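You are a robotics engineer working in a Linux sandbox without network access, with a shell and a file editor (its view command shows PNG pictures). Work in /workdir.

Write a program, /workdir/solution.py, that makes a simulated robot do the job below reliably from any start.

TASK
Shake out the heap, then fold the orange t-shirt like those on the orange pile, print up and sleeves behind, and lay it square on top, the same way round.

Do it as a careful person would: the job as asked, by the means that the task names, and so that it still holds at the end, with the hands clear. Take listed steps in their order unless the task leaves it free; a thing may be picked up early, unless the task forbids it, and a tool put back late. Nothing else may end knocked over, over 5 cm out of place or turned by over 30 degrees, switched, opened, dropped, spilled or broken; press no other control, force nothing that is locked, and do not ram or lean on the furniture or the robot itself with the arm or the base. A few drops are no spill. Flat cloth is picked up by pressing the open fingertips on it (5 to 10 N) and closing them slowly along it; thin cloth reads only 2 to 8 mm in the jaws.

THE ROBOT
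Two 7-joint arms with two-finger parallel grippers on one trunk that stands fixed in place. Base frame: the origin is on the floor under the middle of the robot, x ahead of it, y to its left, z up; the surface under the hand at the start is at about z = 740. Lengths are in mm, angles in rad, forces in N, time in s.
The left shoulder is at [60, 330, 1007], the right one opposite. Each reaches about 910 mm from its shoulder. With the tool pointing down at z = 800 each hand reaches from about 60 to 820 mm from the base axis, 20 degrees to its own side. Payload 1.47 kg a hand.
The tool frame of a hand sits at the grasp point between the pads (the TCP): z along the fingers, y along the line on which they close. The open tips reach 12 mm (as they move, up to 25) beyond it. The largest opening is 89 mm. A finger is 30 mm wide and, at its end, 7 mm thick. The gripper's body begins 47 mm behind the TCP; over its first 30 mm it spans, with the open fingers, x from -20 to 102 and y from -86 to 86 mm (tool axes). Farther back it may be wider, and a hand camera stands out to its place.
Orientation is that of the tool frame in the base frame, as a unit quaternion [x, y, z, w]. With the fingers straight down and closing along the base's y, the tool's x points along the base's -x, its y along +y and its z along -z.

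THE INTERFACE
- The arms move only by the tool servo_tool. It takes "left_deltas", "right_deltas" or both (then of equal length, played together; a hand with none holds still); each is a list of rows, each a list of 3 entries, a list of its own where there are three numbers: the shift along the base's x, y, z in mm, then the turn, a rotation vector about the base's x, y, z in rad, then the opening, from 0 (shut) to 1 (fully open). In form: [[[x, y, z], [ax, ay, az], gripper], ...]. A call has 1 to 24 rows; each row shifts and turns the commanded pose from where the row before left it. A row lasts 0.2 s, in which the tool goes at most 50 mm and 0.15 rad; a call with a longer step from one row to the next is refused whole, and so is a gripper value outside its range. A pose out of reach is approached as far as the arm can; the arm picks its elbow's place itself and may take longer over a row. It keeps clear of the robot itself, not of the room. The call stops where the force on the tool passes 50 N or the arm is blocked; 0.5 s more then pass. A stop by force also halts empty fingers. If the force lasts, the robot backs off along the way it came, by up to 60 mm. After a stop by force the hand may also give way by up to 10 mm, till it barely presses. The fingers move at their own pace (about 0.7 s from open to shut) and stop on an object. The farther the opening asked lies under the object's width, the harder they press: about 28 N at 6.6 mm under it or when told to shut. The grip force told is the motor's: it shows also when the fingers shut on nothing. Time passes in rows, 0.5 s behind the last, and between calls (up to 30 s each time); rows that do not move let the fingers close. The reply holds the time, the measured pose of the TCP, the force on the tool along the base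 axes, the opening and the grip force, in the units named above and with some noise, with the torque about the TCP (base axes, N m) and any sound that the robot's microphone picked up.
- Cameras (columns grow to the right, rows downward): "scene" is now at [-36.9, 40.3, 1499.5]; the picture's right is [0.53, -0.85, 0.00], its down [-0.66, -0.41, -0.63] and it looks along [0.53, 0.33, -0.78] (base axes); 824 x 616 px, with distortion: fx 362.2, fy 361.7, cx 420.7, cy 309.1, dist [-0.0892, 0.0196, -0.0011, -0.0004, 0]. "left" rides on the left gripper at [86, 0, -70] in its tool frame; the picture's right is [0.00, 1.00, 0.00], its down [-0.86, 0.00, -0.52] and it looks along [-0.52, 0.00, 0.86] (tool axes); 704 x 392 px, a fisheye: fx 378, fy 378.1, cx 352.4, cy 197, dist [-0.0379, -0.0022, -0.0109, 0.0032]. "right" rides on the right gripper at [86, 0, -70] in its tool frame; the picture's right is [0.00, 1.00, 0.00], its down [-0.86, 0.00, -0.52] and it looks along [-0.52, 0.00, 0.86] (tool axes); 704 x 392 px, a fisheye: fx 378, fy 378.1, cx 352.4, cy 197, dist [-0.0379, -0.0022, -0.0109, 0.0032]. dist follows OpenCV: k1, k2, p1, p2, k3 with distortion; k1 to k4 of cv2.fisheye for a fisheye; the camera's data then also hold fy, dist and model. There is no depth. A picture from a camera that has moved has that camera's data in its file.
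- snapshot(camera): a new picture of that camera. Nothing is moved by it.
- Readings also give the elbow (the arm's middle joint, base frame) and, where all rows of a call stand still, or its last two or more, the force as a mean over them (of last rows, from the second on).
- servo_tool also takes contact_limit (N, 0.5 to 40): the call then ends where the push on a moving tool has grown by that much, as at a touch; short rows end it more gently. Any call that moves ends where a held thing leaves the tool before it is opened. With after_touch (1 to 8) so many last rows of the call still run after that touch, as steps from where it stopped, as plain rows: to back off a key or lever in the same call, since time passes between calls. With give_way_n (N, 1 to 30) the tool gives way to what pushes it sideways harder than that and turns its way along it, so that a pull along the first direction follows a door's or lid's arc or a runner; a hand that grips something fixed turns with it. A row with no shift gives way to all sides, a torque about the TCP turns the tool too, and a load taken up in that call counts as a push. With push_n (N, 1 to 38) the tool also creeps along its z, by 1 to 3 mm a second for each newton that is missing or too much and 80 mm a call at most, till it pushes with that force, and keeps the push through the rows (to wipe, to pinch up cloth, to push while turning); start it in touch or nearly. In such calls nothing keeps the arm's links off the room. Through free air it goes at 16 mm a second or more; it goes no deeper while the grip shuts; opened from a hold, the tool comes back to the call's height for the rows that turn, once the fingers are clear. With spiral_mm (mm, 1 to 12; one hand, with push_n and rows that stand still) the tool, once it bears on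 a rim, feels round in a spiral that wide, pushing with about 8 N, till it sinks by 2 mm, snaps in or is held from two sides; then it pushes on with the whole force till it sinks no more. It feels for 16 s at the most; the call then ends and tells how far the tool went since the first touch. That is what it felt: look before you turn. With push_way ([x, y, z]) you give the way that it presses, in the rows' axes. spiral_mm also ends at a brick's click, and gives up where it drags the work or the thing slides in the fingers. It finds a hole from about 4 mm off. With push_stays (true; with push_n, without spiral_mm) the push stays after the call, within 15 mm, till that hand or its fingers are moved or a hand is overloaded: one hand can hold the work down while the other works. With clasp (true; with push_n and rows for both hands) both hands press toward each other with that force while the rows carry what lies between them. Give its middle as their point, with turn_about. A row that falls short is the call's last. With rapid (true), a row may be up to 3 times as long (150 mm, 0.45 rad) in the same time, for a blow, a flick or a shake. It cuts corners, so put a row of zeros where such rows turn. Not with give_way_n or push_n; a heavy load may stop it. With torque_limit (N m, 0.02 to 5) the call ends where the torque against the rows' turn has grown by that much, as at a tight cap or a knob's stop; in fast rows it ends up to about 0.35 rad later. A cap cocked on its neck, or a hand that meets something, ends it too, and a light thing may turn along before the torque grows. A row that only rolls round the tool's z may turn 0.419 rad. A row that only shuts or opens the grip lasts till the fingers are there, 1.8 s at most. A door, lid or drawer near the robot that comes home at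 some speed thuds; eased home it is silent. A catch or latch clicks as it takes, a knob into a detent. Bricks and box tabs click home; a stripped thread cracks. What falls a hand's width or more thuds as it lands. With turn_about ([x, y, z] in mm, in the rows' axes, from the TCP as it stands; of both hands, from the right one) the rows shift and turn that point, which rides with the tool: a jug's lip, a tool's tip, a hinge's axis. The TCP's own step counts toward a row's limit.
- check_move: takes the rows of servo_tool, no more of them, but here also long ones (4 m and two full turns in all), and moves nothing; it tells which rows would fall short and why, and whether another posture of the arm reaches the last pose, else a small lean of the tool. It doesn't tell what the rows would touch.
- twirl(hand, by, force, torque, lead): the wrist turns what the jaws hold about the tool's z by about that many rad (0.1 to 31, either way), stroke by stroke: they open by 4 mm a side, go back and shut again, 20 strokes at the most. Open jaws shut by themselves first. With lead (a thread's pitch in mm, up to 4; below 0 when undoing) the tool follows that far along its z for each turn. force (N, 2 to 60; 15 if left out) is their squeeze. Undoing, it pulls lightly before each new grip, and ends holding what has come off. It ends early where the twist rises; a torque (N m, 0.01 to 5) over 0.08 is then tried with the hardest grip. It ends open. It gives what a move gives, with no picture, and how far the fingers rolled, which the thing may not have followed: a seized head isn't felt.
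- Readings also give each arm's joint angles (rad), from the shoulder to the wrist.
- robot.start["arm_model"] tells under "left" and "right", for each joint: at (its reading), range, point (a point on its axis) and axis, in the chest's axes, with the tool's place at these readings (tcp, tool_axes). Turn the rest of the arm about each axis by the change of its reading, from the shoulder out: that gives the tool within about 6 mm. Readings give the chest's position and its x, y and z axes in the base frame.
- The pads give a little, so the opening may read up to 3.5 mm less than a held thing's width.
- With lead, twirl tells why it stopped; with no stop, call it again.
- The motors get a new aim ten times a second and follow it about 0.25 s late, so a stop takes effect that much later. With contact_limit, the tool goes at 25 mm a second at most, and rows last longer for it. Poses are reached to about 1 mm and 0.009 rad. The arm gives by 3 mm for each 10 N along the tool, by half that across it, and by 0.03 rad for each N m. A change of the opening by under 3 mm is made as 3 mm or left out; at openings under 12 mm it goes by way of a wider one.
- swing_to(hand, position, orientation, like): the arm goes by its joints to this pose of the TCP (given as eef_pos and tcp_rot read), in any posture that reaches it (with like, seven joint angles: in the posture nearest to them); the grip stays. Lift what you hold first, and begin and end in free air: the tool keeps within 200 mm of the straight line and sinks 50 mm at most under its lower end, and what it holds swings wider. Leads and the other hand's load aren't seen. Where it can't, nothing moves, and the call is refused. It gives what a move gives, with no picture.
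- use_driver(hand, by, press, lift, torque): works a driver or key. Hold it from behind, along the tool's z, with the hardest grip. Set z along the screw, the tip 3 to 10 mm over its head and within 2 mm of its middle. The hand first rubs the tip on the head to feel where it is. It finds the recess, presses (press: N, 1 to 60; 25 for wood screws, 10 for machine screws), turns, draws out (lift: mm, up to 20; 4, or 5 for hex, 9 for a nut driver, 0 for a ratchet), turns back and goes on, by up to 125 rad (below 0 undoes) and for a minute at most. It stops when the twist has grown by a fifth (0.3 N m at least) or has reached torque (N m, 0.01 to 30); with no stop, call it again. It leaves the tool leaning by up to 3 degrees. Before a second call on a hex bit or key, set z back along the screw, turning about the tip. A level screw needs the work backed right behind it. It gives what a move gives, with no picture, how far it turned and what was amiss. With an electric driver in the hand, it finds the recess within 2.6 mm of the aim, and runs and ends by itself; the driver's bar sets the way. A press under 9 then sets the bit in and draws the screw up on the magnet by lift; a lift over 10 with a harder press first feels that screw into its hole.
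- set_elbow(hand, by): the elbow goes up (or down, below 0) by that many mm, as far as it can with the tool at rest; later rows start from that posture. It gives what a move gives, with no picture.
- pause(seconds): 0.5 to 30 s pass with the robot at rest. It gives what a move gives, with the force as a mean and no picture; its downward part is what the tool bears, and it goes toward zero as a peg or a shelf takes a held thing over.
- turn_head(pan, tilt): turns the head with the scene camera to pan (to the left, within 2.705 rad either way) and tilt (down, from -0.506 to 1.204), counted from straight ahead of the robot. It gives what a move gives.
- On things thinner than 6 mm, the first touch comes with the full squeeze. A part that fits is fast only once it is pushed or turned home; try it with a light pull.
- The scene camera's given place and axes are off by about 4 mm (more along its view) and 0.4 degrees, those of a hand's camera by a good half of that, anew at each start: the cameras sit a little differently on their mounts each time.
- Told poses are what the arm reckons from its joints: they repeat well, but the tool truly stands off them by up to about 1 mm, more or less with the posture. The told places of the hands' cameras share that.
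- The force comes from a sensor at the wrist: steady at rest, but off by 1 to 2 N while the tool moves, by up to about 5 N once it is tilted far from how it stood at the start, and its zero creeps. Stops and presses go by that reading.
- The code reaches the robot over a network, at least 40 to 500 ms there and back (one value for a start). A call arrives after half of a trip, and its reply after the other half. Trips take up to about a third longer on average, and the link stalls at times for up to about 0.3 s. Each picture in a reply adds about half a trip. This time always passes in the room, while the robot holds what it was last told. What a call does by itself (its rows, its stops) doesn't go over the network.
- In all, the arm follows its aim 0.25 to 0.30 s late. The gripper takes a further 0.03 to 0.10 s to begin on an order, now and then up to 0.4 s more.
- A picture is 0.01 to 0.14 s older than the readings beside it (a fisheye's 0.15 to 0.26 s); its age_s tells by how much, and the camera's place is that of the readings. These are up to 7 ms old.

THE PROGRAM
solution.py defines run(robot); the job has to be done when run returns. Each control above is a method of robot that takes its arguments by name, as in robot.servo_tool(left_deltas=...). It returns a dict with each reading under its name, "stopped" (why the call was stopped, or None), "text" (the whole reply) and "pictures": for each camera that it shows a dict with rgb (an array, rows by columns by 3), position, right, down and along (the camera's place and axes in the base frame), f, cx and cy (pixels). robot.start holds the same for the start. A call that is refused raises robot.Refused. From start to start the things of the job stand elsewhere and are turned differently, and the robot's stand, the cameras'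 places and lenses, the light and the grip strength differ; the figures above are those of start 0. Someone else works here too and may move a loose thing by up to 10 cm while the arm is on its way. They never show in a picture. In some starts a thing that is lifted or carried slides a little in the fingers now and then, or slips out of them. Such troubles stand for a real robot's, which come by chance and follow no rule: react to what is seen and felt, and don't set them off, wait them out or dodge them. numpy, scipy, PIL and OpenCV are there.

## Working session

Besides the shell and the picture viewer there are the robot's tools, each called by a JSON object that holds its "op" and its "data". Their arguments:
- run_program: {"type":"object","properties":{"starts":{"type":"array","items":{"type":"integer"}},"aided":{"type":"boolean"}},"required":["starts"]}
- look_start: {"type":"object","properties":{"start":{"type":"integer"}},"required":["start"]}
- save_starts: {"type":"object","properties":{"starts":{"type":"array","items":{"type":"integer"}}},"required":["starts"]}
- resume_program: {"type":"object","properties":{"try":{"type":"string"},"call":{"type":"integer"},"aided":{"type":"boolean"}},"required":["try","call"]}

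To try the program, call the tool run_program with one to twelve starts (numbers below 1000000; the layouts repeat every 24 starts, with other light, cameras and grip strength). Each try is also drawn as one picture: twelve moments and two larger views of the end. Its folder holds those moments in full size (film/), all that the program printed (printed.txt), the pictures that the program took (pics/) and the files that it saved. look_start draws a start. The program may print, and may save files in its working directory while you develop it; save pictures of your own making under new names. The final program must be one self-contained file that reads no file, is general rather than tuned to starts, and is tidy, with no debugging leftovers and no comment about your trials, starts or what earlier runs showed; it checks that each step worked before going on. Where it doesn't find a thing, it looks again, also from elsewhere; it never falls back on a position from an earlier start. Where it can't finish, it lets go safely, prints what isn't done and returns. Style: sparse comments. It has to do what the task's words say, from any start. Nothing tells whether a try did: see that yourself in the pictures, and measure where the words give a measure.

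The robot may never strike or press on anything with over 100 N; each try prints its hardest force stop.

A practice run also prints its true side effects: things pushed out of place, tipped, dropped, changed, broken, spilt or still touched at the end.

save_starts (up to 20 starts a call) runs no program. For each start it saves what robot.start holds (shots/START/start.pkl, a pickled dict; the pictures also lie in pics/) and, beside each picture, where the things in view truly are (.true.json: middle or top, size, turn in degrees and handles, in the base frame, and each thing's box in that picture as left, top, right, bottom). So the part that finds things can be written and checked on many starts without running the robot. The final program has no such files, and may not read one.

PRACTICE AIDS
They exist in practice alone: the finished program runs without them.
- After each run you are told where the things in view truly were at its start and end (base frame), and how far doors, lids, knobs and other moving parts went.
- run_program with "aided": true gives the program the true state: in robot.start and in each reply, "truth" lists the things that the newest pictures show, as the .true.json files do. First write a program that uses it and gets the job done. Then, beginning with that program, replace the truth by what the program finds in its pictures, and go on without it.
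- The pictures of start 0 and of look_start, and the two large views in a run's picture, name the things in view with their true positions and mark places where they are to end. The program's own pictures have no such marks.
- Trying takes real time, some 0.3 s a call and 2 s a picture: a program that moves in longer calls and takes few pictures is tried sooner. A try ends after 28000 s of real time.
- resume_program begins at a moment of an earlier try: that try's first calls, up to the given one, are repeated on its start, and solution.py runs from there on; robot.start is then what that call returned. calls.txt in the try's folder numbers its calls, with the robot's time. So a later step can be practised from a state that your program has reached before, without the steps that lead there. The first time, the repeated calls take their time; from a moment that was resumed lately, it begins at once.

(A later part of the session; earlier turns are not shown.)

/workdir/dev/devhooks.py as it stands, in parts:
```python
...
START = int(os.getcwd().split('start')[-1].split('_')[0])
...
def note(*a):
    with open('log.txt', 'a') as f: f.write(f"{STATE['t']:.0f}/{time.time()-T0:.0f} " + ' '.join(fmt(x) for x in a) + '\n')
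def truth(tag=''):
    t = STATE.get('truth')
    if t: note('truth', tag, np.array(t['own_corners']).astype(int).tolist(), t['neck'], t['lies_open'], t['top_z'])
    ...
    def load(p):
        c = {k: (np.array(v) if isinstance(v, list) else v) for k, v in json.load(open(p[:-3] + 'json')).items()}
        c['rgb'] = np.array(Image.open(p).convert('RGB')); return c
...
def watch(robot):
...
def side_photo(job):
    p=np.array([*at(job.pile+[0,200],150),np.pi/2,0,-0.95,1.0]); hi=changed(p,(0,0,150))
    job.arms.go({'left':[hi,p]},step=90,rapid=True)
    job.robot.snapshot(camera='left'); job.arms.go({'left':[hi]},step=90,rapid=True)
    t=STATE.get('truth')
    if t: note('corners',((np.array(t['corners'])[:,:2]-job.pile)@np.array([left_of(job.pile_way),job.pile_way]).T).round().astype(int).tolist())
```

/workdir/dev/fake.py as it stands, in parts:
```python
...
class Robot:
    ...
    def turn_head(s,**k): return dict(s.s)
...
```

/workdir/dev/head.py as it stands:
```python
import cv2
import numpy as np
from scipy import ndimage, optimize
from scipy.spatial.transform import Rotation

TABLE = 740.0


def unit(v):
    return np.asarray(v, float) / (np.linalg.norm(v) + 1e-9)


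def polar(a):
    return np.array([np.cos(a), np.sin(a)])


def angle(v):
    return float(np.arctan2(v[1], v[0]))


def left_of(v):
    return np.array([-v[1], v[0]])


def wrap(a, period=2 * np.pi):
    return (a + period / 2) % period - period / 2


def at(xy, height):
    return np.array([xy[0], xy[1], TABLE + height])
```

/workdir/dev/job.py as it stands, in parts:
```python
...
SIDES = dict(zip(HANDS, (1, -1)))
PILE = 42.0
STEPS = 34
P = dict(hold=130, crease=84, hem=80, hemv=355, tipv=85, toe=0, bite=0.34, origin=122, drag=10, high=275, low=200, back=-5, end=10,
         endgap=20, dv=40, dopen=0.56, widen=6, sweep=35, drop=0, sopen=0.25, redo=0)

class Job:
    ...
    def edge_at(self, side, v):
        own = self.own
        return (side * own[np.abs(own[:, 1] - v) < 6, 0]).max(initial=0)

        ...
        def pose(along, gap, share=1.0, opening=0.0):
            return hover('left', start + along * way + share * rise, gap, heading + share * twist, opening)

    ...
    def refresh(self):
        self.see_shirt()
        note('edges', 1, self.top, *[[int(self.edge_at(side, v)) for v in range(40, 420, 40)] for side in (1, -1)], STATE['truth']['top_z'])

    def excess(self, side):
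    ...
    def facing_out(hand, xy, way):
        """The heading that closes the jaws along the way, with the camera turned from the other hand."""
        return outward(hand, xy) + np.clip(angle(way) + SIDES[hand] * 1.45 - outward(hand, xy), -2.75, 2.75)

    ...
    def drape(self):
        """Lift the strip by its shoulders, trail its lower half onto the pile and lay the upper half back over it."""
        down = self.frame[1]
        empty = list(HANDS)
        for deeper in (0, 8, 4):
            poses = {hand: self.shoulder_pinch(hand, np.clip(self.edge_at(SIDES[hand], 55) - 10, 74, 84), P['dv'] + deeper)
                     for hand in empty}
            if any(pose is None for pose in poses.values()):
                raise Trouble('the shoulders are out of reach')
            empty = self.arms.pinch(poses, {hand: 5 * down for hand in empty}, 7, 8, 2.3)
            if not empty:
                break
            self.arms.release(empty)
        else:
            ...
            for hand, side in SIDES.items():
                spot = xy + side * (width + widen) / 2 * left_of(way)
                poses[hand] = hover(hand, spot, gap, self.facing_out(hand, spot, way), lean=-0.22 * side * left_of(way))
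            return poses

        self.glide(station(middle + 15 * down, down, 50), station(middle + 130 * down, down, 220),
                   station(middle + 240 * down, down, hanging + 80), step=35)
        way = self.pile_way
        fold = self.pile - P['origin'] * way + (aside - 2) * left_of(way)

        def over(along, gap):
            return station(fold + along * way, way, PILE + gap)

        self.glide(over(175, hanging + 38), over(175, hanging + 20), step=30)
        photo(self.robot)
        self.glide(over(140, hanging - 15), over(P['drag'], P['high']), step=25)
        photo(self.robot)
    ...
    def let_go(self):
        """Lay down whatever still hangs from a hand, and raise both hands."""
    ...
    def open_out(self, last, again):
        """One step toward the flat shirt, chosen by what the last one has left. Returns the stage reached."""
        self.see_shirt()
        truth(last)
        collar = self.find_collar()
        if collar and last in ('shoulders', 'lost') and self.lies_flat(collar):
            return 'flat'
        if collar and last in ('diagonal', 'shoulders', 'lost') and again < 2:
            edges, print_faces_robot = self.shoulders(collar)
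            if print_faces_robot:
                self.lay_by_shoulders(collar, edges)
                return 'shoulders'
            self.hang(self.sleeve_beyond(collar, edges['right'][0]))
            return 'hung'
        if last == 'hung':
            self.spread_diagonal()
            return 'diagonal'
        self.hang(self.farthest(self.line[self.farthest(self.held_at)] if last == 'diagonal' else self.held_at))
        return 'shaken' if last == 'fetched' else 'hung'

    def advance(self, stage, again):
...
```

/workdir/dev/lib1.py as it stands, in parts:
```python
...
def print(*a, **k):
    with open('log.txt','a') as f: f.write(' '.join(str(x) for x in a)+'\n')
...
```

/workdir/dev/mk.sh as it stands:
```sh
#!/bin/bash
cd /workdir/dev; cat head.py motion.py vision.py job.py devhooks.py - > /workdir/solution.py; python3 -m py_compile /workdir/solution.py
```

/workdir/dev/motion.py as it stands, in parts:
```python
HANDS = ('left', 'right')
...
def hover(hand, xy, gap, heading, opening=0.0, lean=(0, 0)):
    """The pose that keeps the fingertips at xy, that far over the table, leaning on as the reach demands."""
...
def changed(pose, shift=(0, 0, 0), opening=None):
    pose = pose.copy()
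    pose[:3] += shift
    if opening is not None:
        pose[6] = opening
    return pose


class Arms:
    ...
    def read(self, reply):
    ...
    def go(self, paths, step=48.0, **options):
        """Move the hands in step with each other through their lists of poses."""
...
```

```bash
cd /workdir/dev; cat devhooks.py main1.py vary.py; cat fake.py; cat steps.py rep.py neck.py
```

```text
import os, time, pickle
np.set_printoptions(suppress=True, precision=2, linewidth=200)
T0 = time.time(); STATE = {'t': 0}
START = int(os.getcwd().split('start')[-1].split('_')[0])
def fmt(a):
    if isinstance(a, (float, np.floating)): return f'{a:.3g}' if abs(a) < 100 else f'{a:.0f}'
    if isinstance(a, (list, tuple)): return '[' + ' '.join(fmt(x) for x in a) + ']'
    return str(a)
def note(*a):
    with open('log.txt', 'a') as f: f.write(f"{STATE['t']:.0f}/{time.time()-T0:.0f} " + ' '.join(fmt(x) for x in a) + '\n')
def truth(tag=''):
    t = STATE.get('truth')
    if t: note('truth', tag, np.array(t['own_corners']).astype(int).tolist(), t['neck'], t['lies_open'], t['top_z'])
_read = Arms.read
def read(self, r):
    STATE['t'] = r['time']
    with open('calls.log', 'a') as f:
        f.write(f"{r['time']} {time.time()-T0:.0f} " + ' '.join(f"| {h[0]} {np.round(r[h+'_eef_pos']).astype(int)} q {np.round(r[h+'_joint angles'],1).tolist()} F {r[h+'_wrist_force']} w {r[h+'_gripper_width']} g {r[h+'_gripper_force']}" for h in HANDS) + f" {r['stopped'] or ''}\n")
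    _read(self, r)
Arms.read = read
_top_view = top_view
def top_view(pictures, *a, **k):
    v = _top_view(pictures, *a, **k)
    STATE['n'] = STATE.get('n', 0) + 1
    cv2.imwrite(f"view{STATE['n']:02d}.png", np.clip(v, 0, 255).astype(np.uint8)[..., ::-1])
    note('view', STATE['n'])
    return v
LOOKS = True
def photo(robot, cam='scene'):
    r = robot.snapshot(camera=cam); truth('photo')
def restore(job, run):
    '''survey state from the first two hand pictures of an earlier try'''
    import glob, json
    from PIL import Image
    def load(p):
        c = {k: (np.array(v) if isinstance(v, list) else v) for k, v in json.load(open(p[:-3] + 'json')).items()}
        c['rgb'] = np.array(Image.open(p).convert('RGB')); return c
    pics = [load(p) for p in sorted(glob.glob(f'/workdir/runs/{run}_start{START}/pics/*_left.png'))[1:3]]
    job.look = lambda *a: pics
    job.survey(); del job.look
def watch(robot):
    snap = robot.snapshot
    def snapshot(**k):
        r = snap(**k)
        for t in r.get('truth') or []:
            if t['name'] == 'orange t-shirt': STATE['truth'] = t
        return r
    robot.snapshot = snapshot


def side_photo(job):
    p=np.array([*at(job.pile+[0,200],150),np.pi/2,0,-0.95,1.0]); hi=changed(p,(0,0,150))
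    job.arms.go({'left':[hi,p]},step=90,rapid=True)
    job.robot.snapshot(camera='left'); job.arms.go({'left':[hi]},step=90,rapid=True)
    t=STATE.get('truth')
    if t: note('corners',((np.array(t['corners'])[:,:2]-job.pile)@np.array([left_of(job.pile_way),job.pile_way]).T).round().astype(int).tolist())


def run(robot):
    watch(robot)
    P.update(VARY(ORDER.index(START))); note('P',P)
    job=Job(robot)
    robot.turn_head(pan=0.1,tilt=1.05)
    stage, again, tries = 'unseen', 0, 0
    for spare in range(P.get('steps',14), 0, -1):
        try:
            if stage == 'piled':
                faults = job.faults(); truth('end'); note('shares', list(faults.values())); side_photo(job)
                tries += 1
                if tries > P['redo']: break
                reached = 'astray'
            else:
                reached = job.advance(stage, again)
        except (Trouble, robot.Refused) as trouble:
            note('TROUBLE', trouble)
            job.let_go()
            if stage == 'unseen' or (stage == 'heap' and again < 2): reached = stage
            else: reached = 'astray' if isinstance(trouble, Missing) else 'lost'
        again = again + 1 if reached == stage else 0
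        stage = reached
ORDER=[24,25,27,26,28,43,30,46,35,36,39,45]
def VARY(k):
    return dict(zip(('widen','end','endgap','sweep','drop','dopen'),[(16,10,20,35,0,.56),(6,22,20,35,0,.56),(16,10,14,45,6,.56),(6,10,20,35,0,.56),(24,10,20,35,0,.56),(16,10,20,45,8,.56),
       (6,10,14,45,6,.56),(16,10,20,35,0,.48),(16,0,14,45,6,.56),(24,10,14,45,6,.56),(16,22,20,35,0,.56),(12,10,16,45,6,.5)][k]))
# kinematic dry run: replays the pictures of an earlier try, to catch coding errors
import sys,os,glob,json,pickle,numpy as np
from PIL import Image
from scipy.spatial.transform import Rotation as R
src=f'/workdir/runs/{sys.argv[1]}'; st=sys.argv[2] if len(sys.argv)>2 else src.split('start')[-1]
os.makedirs(f'/tmp/fake_start{st}',exist_ok=True); os.chdir(f'/tmp/fake_start{st}')
for f in glob.glob('*'): os.remove(f)
def load(p):
    c={k:(np.array(v) if isinstance(v,list) else v) for k,v in json.load(open(p[:-3]+'json')).items()}
    c['rgb']=np.array(Image.open(p).convert('RGB')); return c
class Robot:
    class Refused(Exception): pass
    def __init__(s):
        s.start=pickle.load(open('/workdir/shots/0/start.pkl','rb')); s.s=dict(s.start); s.s['stopped']=None; s.s['text']=''
        s.pics=sorted(glob.glob(src+'/pics/*_left.png')+glob.glob(src+'/pics/*_right.png'))[2:]; s.n=0
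    def servo_tool(s,**k):
        for h in('left','right'):
            rows=k.get(h+'_deltas',[]); assert len(rows)<=24
            for d,r,g in rows:
                f=3 if k.get('rapid') else 1
                assert np.linalg.norm(d)<=50*f and np.linalg.norm(r)<=0.15*f,(d,r)
                s.s[h+'_eef_pos']=(np.array(s.s[h+'_eef_pos'])+d).tolist()
                s.s[h+'_tcp_rot']=(R.from_rotvec(r)*R.from_quat(s.s[h+'_tcp_rot'])).as_quat().tolist()
                s.s[h+'_gripper_width']=max(88.9*g,3.0)
                q=list(s.s[h+'_joint angles']); q[6]+=r[2]*(1 if h=='left' else -1); s.s[h+'_joint angles']=q
            s.s['time']+=0.2*len(rows)
        return dict(s.s)
    def snapshot(s,camera):
        if camera=='scene': return dict(s.s)
        s.n+=1
        return dict(s.s,pictures={camera:load(s.pics[min(s.n-1,len(s.pics)-2+(s.n-1)%2)])},truth=[dict(name='orange t-shirt',own_corners=[[0]*3]*4,neck=[0]*3,lies_open=0,top_z=0,corners=[[0]*3]*4)])
    def turn_head(s,**k): return dict(s.s)
    def swing_to(s,**k): return dict(s.s)
    def set_elbow(s,**k): return dict(s.s)
    def pause(s,**k): return dict(s.s)
g={}; exec(compile(open('/workdir/solution.py').read(),'/workdir/solution.py','exec'),g); g['run'](Robot())
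if os.path.exists('log.txt'): print(open('log.txt').read())
import sys,re,glob
run=sys.argv[1]
for d in sorted(glob.glob(f'/workdir/runs/{run}_start*'),key=lambda d:int(d.split('start')[-1])):
    out=[]
    for l in open(d+'/log.txt'):
        w=l.split()
        if w[1]=='truth' and w[2]!='photo': out.append(w[2][:4])
        elif w[1]=='TROUBLE': out.append('!'+' '.join(w[2:9]))
        elif w[1]=='early': out.append('e'+w[2][0])
        elif w[1] in('fold','drape'): out.append(w[1][0].upper())
    print(d.split('start')[-1],' '.join(out))
import sys,glob,re
run=sys.argv[1]; keys=sys.argv[2].split(',') if len(sys.argv)>2 else []
for d in sorted(glob.glob(f'/workdir/runs/{run}_start*'),key=lambda d:int(d.split('start')[-1])):
    L=[l.strip().split(' ',1)[1] for l in open(d+'/log.txt')]
    P=eval(L[0][2:]) if L[0].startswith('P ') else {}
    out=d.split('start')[-1]+' '+str([P.get(k) for k in keys])
    for i,l in enumerate(L):
        if l.startswith('drape'): out+='\n   '+L[i-1][6:]+' w'+l.split()[1]
        if l.startswith('faults'): out+=' '+l[7:]+' z'+L[i+1].split()[-1]
    print(out)
import sys
from vv import *
for run in sys.argv[1:]:
  for d in sorted(glob.glob(f'/workdir/runs/{run}_start*'),key=lambda d:int(d.split('start')[-1])):
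    C=[(float(l.split()[0]),[np.array(x.split(),float) for x in re.findall(r'[lr] \[([^\]]*)\]',l)]) for l in open(d+'/calls.log')]
    out=d.split('/')[-1]; 
    for l in open(d+'/log.txt'):
        w=l.replace('[',' ').replace(']',' ').split()
        if w[1]=='pile': c=np.array([float(w[2]),float(w[3])]); a=np.radians(float(w[6])); fr=np.array([left_of(polar(a)),polar(a)])
        if w[1]=='flat': a0=float(w[-1]); f0=np.array([left_of(polar(a0)),polar(a0)])
        if w[1]=='edges': top=np.array([float(w[3]),float(w[4])])
        if w[1]=='drape': out+=f' aside {float(w[3]):.0f} |'
        if w[1]=='truth' and w[2] in('photo','end') and 'fr' in globals():
            t=float(w[0].split('/')[0]); h=min(C,key=lambda r:abs(r[0]-t))[1]
            n=np.array(w[15:18],float); hem=(np.array(w[3:5],float)+np.array(w[6:8],float))/2
            m=(h[0]+h[1])[:2]/2
            out+=f" n{(fr@(n[:2]-c))[0]:.0f} h{(fr@(hem-c))[0]:.0f}"+(f" m{(fr@(m-c))[0]:.0f} |" if w[2]=='photo' else ' ||')
    print(out)
```

```bash
cd /workdir/dev; cat vv.py; cat /workdir/runs/015_start35/log.txt | cut -c1-260; python3 - <<'E'
import json,glob
f=sorted(glob.glob('/workdir/shots/0/pics/*true.json'))
print(f)
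print(json.dumps(json.load(open(f[0])))[:3000])
E
```

```text
from viz import load, pics, sheet, Image, glob, os, re, json, pickle
exec(open('/workdir/dev/head.py').read()); exec(open('/workdir/dev/vision.py').read())
np.set_printoptions(suppress=True, precision=2, linewidth=200)
def px(p): return np.round((np.asarray(p)-ORIGIN)/MM).astype(np.int32)
def draw(view, lines=(), pts=(), centre=None, size=(560,700), gain=1.0):
    im=np.clip(view*gain,0,255).astype(np.uint8).copy()
    for l,c in lines: cv2.polylines(im,[px(l)],True,c,1)
    for p,c in pts: cv2.circle(im,tuple(int(a) for a in px(p)),4,c,1)
    if centre is not None:
        im=cv2.copyMakeBorder(im,300,300,300,300,cv2.BORDER_CONSTANT)
        c=px(centre)+300; a,b=int(size[0]/MM/2),int(size[1]/MM/2)
        im=im[c[1]-b:c[1]+b,c[0]-a:c[0]+a]
    return np.ascontiguousarray(im.transpose(1,0,2)[::-1,::-1])
def own(v, top, a, U=(-270,270), V=(-30,450), s=1.2, gain=1.15, marks=(-95,0,95)):
    if isinstance(v,str): v=np.array(Image.open(v)).astype(np.float32)
    UU,VV=np.meshgrid(np.arange(U[1],U[0],-s),np.arange(V[1],V[0],-s))
    P=np.array(top)+np.stack([UU,VV],-1)@np.array([left_of(polar(a)),polar(a)])
    im=np.clip(np.stack([sample(v[...,k],P) for k in range(3)],-1)*gain,0,255).astype(np.uint8)
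    for g in marks: im[::4,int((U[1]-g)/s)]=(0,255,255)
    for g in range(0,V[1],100): im[int((V[1]-g)/s),::4]=(0,255,255)
    return im
0/0 P {'hold': 130, 'crease': 84, 'hem': 80, 'hemv': 355, 'tipv': 85, 'toe': 0, 'bite': 0.34, 'origin': 122, 'drag': 10, 'high': 275, 'low': 200, 'back': -5, 'end': 0, 'endgap': 14, 'dv': 40, 'dopen': 0.56, 'widen': 16, 'sweep': 45, 'drop': 6, 'sopen': 0.25, '
6/11 view 1
6/11 survey 196 732 146 842
26/252 view 2
26/252 truth shaken [[423 567 747] [391 661 742] [339 594 741] [318 493 745]] [300 561 745] 0.27 791
33/294 pinch [[3.5 27.9 2.9]]
48/404 view 3
48/404 truth hung [[314 449 771] [404 311 747] [332 312 744] [401 754 758]] [327 560 742] 0.41 784
56/448 pinch [[3.2 24.1 2.6] [4.1 9.2 2.8]]
60/487 diagonal 383
71/566 view 4
71/566 truth diagonal [[478 292 759] [559 127 742] [253 292 748] [608 590 763]] [380 520 742] 0.79 767
71/566 collar 104 12.6 0.566 [[0.403 96] [0.496 96]]
71/566 face 0.00886 0
80/603 pinch [[3.2 27.9 2.6] [5.5 3.6 2.92]]
80/603 plan [190 [266.5 458.5] [ 1.   -0.09] 27.4 64.3 19.1]
85/652 shoulders 312 69.7
94/702 view 5
94/702 truth shoulders [[690 553 747] [668 268 745] [330 229 744] [378 680 754]] [263 450 742] 0.95 769
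94/702 collar 105 10.9 0.879 [[0.49 96] [0.437 96]]
94/702 flat [159 157 157 160 158 158] [244 224] 428 -0.0349 -0.0917
94/702 face 0.0068 0
103/731 pinch [[2.9 7.4 2.4]]
103/731 fold 1 [155 355] 62.1 0.0127
111/768 view 6
111/768 edges 1 [258.06 453.6 ] [109 148 187 209 183 94 81 78 77 77] [126 206 220 206 157 156 154 153 151 148] 770
118/795 pinch [[2.9 4.5 2.9]]
118/795 fold 1 [208.95 171.97] 112 0.00075
127/842 view 7
127/842 edges 1 [258.06 453.6 ] [102 96 87 88 86 84 82 79 77 73] [135 209 221 207 158 156 155 153 151 148] 769
137/873 pinch [[4.1 28 2.8]]
137/873 fold -1 [-152 355] 58.9 0.00475
145/970 view 8
145/970 edges 1 [258.06 453.6 ] [101 95 87 88 88 87 85 84 83 81] [112 145 173 194 173 77 68 63 58 53] 773
153/1000 pinch [[2.9 10.2 2.7]]
153/1000 fold -1 [-196.66  181.68] 98.8 0.0207
161/1052 view 9
161/1052 edges 1 [258.06 453.6 ] [100 96 89 91 91 90 88 85 83 80] [108 100 84 82 79 72 67 63 58 53] 774
161/1052 strip 54.1 [5.53 6.03]
164/1059 view 10
164/1059 pile [354.23  51.98] [217 179] 0.905
174/1107 pinch [[7.2 9.3 3.7] [5.2 12.8 4.5]]
174/1107 drape 143 1.25 44.1
182/1213 truth photo [[459 64 830] [446 -14 822] [440 51 1149] [418 27 1170]] [388 38 1181] 0.1 1212
184/1244 truth photo [[418 59 802] [431 20 795] [278 50 1022] [255 25 1043]] [224 36 1054] 0.24 1084
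186/1269 truth photo [[415 60 803] [428 22 801] [262 50 947] [240 25 968]] [207 35 980] 0.25 1011
189/1317 truth photo [[416 59 795] [433 32 792] [397 54 791] [404 27 796]] [389 37 805] 0.23 826
195/1351 view 11
195/1351 faults [-103 96.3 -112 107] 5.2 12.4 0.921 0.0392
195/1351 truth end [[417 59 796] [433 35 790] [396 55 794] [405 28 803]] [447 38 783] 0.27 825
195/1351 shares [0.704 0.126 0.325 0.7]
199/1359 corners [[79 -114] [-50 -111] [-104 92] [98 100]]
['/workdir/shots/0/pics/000_left.true.json', '/workdir/shots/0/pics/000_right.true.json', '/workdir/shots/0/pics/000_scene.true.json']
{"time_s": 0.0, "things": [{"name": "orange t-shirt", "centre": [441.0, 376.0, 772.0], "corners": [[334.0, 396.0, 745.0], [397.0, 281.0, 760.0], [533.0, 365.0, 747.0], [516.0, 471.0, 744.0]], "top_z": 846.0, "own_corners": [[438.0, 438.0, 742.0], [438.0, 389.0, 741.0], [345.0, 344.0, 741.0], [512.0, 424.0, 741.0]], "lies_open": 0.2, "neck": [420.0, 288.0, 744.0], "box": [143, 44, 305, 209]}, {"name": "folded orange t-shirt", "centre": [353.0, 34.0, 771.0], "size": [189.0, 229.0, 21.0], "yaw": -83.0, "tilt": 0, "foot_top_z": [761.0, 782.0], "box": [-27, 3, 97, 179]}, {"name": "folded orange t-shirt", "centre": [365.0, 43.0, 750.0], "size": [189.0, 229.0, 21.0], "yaw": -85.0, "tilt": 0, "foot_top_z": [738.0, 762.0], "box": [18, 7, 105, 172]}, {"name": "card tray", "centre": [615.0, -45.0, 762.0], "size": [240.0, 210.0, 45.0], "yaw": -90.0, "tilt": 0, "foot_top_z": [740.0, 785.0], "box": [-7, 187, 112, 299]}, {"name": "preamp leaflet", "centre": [824.0, 130.0, 873.0], "size": [420.0, 193.0, 265.0], "yaw": -90.0, "tilt": 0, "foot_top_z": [740.0, 1005.0], "box": [15, 267, 264, 475]}, {"name": "earplug case", "centre": [380.0, -295.0, 749.0], "size": [48.0, 34.0, 19.0], "yaw": -2.0, "tilt":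 0, "foot_top_z": [740.0, 759.0], "box": [-46, 124, -28, 153]}]}
```

```bash
cd /workdir/dev; python3 neck.py 014 015; ls /workdir/runs/015_start35; cat /workdir/runs/015_start35/printed.txt | head
```

```text
014_start0 aside 2 | n-8 h-12 m2 | n-7 h-11 m2 | n-8 h-10 m2 | n-8 h-10 m2 | n-14 h-9 ||
014_start1 aside 1 | n-9 h-21 m1 | n-9 h-2 m1 | n-9 h-0 m1 | n-10 h0 m1 | n-10 h0 ||
014_start3 aside 0 | n-15 h-10 m-0 | n-13 h-8 m1 | n-14 h-5 m0 | n-15 h-2 m1 | n-27 h-3 ||
014_start5 aside 1 | n-2 h11 m1 | n-2 h7 m1 | n-2 h11 m1 | n-3 h8 m2 | n-8 h7 ||
014_start8 aside 1 | n2 h8 m0 | n2 h7 m2 | n2 h8 m1 | n2 h8 m1 | n-5 h8 ||
014_start9 aside 1 | n-3 h0 m0 | n-2 h-12 m2 | n-1 h-10 m2 | n-2 h-10 m1 | n-7 h-9 ||
014_start10 aside 1 | n-13 h-8 m1 | n-13 h-5 m1 | n-13 h-4 m1 | n-12 h-6 m1 | n-5 h-6 ||
014_start14 aside 2 | n-7 h-10 m1 | n-5 h7 m2 | n-5 h7 m2 | n-5 h6 m1 | n-5 h6 ||
014_start16 aside 1 | n-5 h-31 m0 | n-4 h-32 m2 | n-4 h-30 m1 | n-5 h-28 m1 | n-9 h-29 ||
014_start17 aside 1 | n-2 h-14 m2 | n-2 h-4 m2 | n-3 h-3 m1 | n-3 h0 m2 | n-9 h0 ||
014_start19 n413 h333 ||
014_start23 aside 1 | n-7 h-2 m-0 | n-8 h-9 m1 | n-8 h-11 m0 | n-7 h-10 m1 | n-13 h-10 ||
015_start24 aside 0 | n-11 h-41 m-2 | n-10 h-36 m-1 | n-11 h-36 m-1 | n-12 h-37 m-2 | n-11 h-35 ||
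015_start25 aside 2 | n-7 h-13 m-0 | n-7 h-11 m0 | n-7 h-9 m0 | n-8 h-8 m-1 | n-12 h-9 ||
015_start26 aside 1 | n-10 h-6 m-0 | n-9 h-11 m-1 | n-10 h-12 m-1 | n-9 h-11 m-1 | n-16 h-11 ||
015_start27 aside 1 | n-7 h-20 m-0 | n-7 h-4 m-1 | n-7 h-4 m-1 | n-8 h-12 m-1 | n-10 h-9 ||
015_start28 aside 2 | n-14 h-4 m-0 | n-13 h-22 m1 | n-13 h-21 m1 | n-15 h-22 m-1 | n-8 h-21 ||
015_start30 aside 0 | n-12 h-14 m1 | n-16 h-28 m-2 | n-15 h-24 m-1 | n-16 h-22 m-1 | n-18 h-22 ||
015_start35 aside 1 | n-15 h-29 m-1 | n-14 h-14 m-0 | n-15 h-12 m-0 | n-16 h-8 m-1 | n-15 h-6 ||
015_start36 aside 2 | n-4 h-16 m1 | n-5 h-5 m1 | n-6 h-4 m0 | n-7 h-3 m-1 | n-20 h-3 ||
015_start39 aside 2 | n-11 h-31 m-0 | n-10 h-30 m1 | n-11 h-28 m0 | n-12 h-25 m-0 |
015_start43 aside -1 | n-8 h-63 m-3 | n-8 h-51 m-2 | n-7 h-52 m-2 | n-8 h-53 m-3 | n-11 h-54 ||
015_start45 aside 2 | n2 h-54 m0 | n2 h-50 m-1 | n2 h-44 m-0 | n2 h-48 m-1 | n1 h-48 ||
015_start46 aside 1 | n-15 h-27 m-2 | n-15 h-19 m-1 | n-15 h-18 m-1 | n-16 h-19 m-1 | n-18 h-20 ||
calls.log
calls.txt
film
film.png
log.txt
pics
printed.txt
solution.py
view01.png
view02.png
view03.png
view04.png
view05.png
view06.png
view07.png
view08.png
view09.png
view10.png
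view11.png
```

```bash
cd /workdir/dev; cp job.py job_old4.py
python3 - <<'E'
s=open('job.py').read()
s=s.replace("""P = dict(hold=130, crease=84, hem=80, hemv=355, tipv=85, toe=0, bite=0.34, origin=122, drag=10, high=275, low=200, back=-5, end=10,
         endgap=20, dv=40, dopen=0.56, widen=6, sweep=35, drop=0, sopen=0.25, redo=0)""","""P = dict(hold=130, crease=84, hem=80, hemv=355, tipv=99, bite=0.34, origin=122, drag=10, high=275, low=200, back=-5, end=4,
         endgap=14, dv=40, dopen=0.56, widen=10, sweep=45, drop=6, sopen=0.25, redo=0, umax=84, shift=2)""")
s=s.replace("np.clip(self.edge_at(SIDES[hand], 55) - 10, 74, 84)","np.clip(self.edge_at(SIDES[hand], 55) - 94 + P['umax'], 74, P['umax'])")
s=s.replace("(aside - 2) * left_of(way)","(aside + P['shift']) * left_of(way)")
s=s.replace("STATE['truth']['top_z'])\n","STATE['truth']['top_z'], self.frame @ (STATE['truth']['neck'][:2] - self.top))\n")
s=s.replace("and again < 2:\n            edges","and again < 1:\n            edges")
open('job.py','w').write(s)
E
grep -n "again <" job.py
cat > main1.py <<'E'


def press_test(job):
    a=job.arms; way=job.pile_way
    for along in (-70, 0, 70):
        poses={}
        for hand, side in SIDES.items():
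            spot=job.pile+along*way+side*62*left_of(way)
            poses[hand]=hover(hand, spot, PILE+60, job.facing_out(hand, spot, way), 0.6, lean=-0.3*side*left_of(way))
        if along==-70: a.go({h: changed(p,(0,0,150)) for h,p in poses.items()}, step=90, rapid=True)
        a.go(poses)
        a.go({h: changed(p,(0,0,-60)) for h,p in poses.items()}, contact_limit=6)
        note('pressed', [a.pose[h][2]-poses[h][2]+60 for h in HANDS])
        a.go(poses)
    a.go({h: changed(p,(0,0,150)) for h,p in poses.items()}, step=90, rapid=True)


def run(robot):
    watch(robot)
    P.update(VARY(ORDER.index(START), 0)); note('P',P)
    job=Job(robot)
    robot.turn_head(pan=0.1,tilt=1.05)
    stage, again, tries = 'unseen', 0, 0
    for spare in range(P.get('steps',14), 0, -1):
        try:
            if stage == 'piled':
                faults = job.faults(); truth('end'); note('shares', list(faults.values())); side_photo(job)
                tries += 1
                if tries > P['redo']:
                    if P.get('press'):
                        press_test(job); job.faults(); truth('pressed'); side_photo(job)
                    break
                P.update(VARY(ORDER.index(START), tries)); note('P',P)
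                reached = 'astray'
            else:
                reached = job.advance(stage, again)
        except (Trouble, robot.Refused) as trouble:
            note('TROUBLE', trouble)
            job.let_go()
            if stage == 'unseen' or (stage == 'heap' and again < 2): reached = stage
            else: reached = 'astray' if isinstance(trouble, Missing) else 'lost'
        again = again + 1 if reached == stage else 0
        stage = reached
E
cat > vary.py <<'E'
ORDER=[48,49,50,52,54,55,59,60,61,63,66,67]
def VARY(k, t):
    g=[1,1,0,1,1,1,0,0,0,1,0]
    row=[0]*11 if k==11 else g[-k:]+g[:-k]
    row=[r^t for r in row]
    d={n:v[r] for r,(n,v) in zip(row,dict(dv=(40,47),umax=(84,90),tipv=(94,104),widen=(6,16),hem=(80,88)).items())}
    return dict(d,redo=1,steps=26,press=k%2)
E
cat vary.py main1.py | ./mk.sh; python3 fake.py 014_start8 49 | cut -c1-200 | tail -40
```

```text
480:        if collar and last in ('diagonal', 'shoulders', 'lost') and again < 1:
239/8 truth lost [[0 0 0] [0 0 0] [0 0 0] [0 0 0]] [0 0 0] 0 0
239/8 collar 109 16.1 2.28 [[0.289 56] [0.0321 0]]
242/8 pinch [[3 0 6]]
254/8 view 20
254/8 truth hung [[0 0 0] [0 0 0] [0 0 0] [0 0 0]] [0 0 0] 0 0
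254/8 collar 109 16.1 2.28 [[0.289 56] [0.0321 0]]
254/8 TROUBLE the trailing end is out of reach
256/8 view 21
256/8 truth lost [[0 0 0] [0 0 0] [0 0 0] [0 0 0]] [0 0 0] 0 0
256/8 collar 109 16.1 2.28 [[0.289 56] [0.0321 0]]
260/8 pinch [[3 0 6]]
272/8 view 22
272/9 truth hung [[0 0 0] [0 0 0] [0 0 0] [0 0 0]] [0 0 0] 0 0
272/9 collar 109 16.1 2.28 [[0.289 56] [0.0321 0]]
272/9 TROUBLE the trailing end is out of reach
274/9 view 23
274/9 truth lost [[0 0 0] [0 0 0] [0 0 0] [0 0 0]] [0 0 0] 0 0
274/9 collar 109 16.1 2.28 [[0.289 56] [0.0321 0]]
277/9 pinch [[3 0 6]]
289/9 view 24
289/9 truth hung [[0 0 0] [0 0 0] [0 0 0] [0 0 0]] [0 0 0] 0 0
289/9 collar 109 16.1 2.28 [[0.289 56] [0.0321 0]]
289/9 TROUBLE the trailing end is out of reach
291/9 view 25
291/9 truth lost [[0 0 0] [0 0 0] [0 0 0] [0 0 0]] [0 0 0] 0 0
291/9 collar 109 16.1 2.28 [[0.289 56] [0.0321 0]]
295/9 pinch [[3 0 6]]
307/10 view 26
307/10 truth hung [[0 0 0] [0 0 0] [0 0 0] [0 0 0]] [0 0 0] 0 0
307/10 collar 109 16.1 2.28 [[0.289 56] [0.0321 0]]
307/10 TROUBLE the trailing end is out of reach
309/10 view 27
309/10 truth lost [[0 0 0] [0 0 0] [0 0 0] [0 0 0]] [0 0 0] 0 0
309/10 collar 109 16.1 2.28 [[0.289 56] [0.0321 0]]
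312/10 pinch [[3 0 6]]
325/10 view 28
325/10 truth hung [[0 0 0] [0 0 0] [0 0 0] [0 0 0]] [0 0 0] 0 0
325/10 collar 109 16.1 2.28 [[0.289 56] [0.0321 0]]
325/10 TROUBLE the trailing end is out of reach
```

```bash
cd /workdir/dev; (sed 's/redo=1/redo=0/' vary.py; cat main1.py) | ./mk.sh; python3 fake.py 014_start8 49 | cut -c1-200 | tail -12; cat vary.py main1.py | ./mk.sh
```

```text
149/5 faults [-91.6 101 -104 130] 6.72 36.6 0.973 0.038
149/5 truth end [[0 0 0] [0 0 0] [0 0 0] [0 0 0]] [0 0 0] 0 0
149/5 shares [0.587 0.929 0.948 0.678]
152/5 corners [[43 -400] [43 -400] [43 -400] [43 -400]]
156/5 pressed [0 0]
158/5 pressed [0 0]
161/5 pressed [0 0]
166/5 view 12
166/5 faults [-91.6 101 -104 130] 6.72 36.6 0.973 0.038
166/5 truth pressed [[0 0 0] [0 0 0] [0 0 0] [0 0 0]] [0 0 0] 0 0
168/5 corners [[43 -400] [43 -400] [43 -400] [43 -400]]
```

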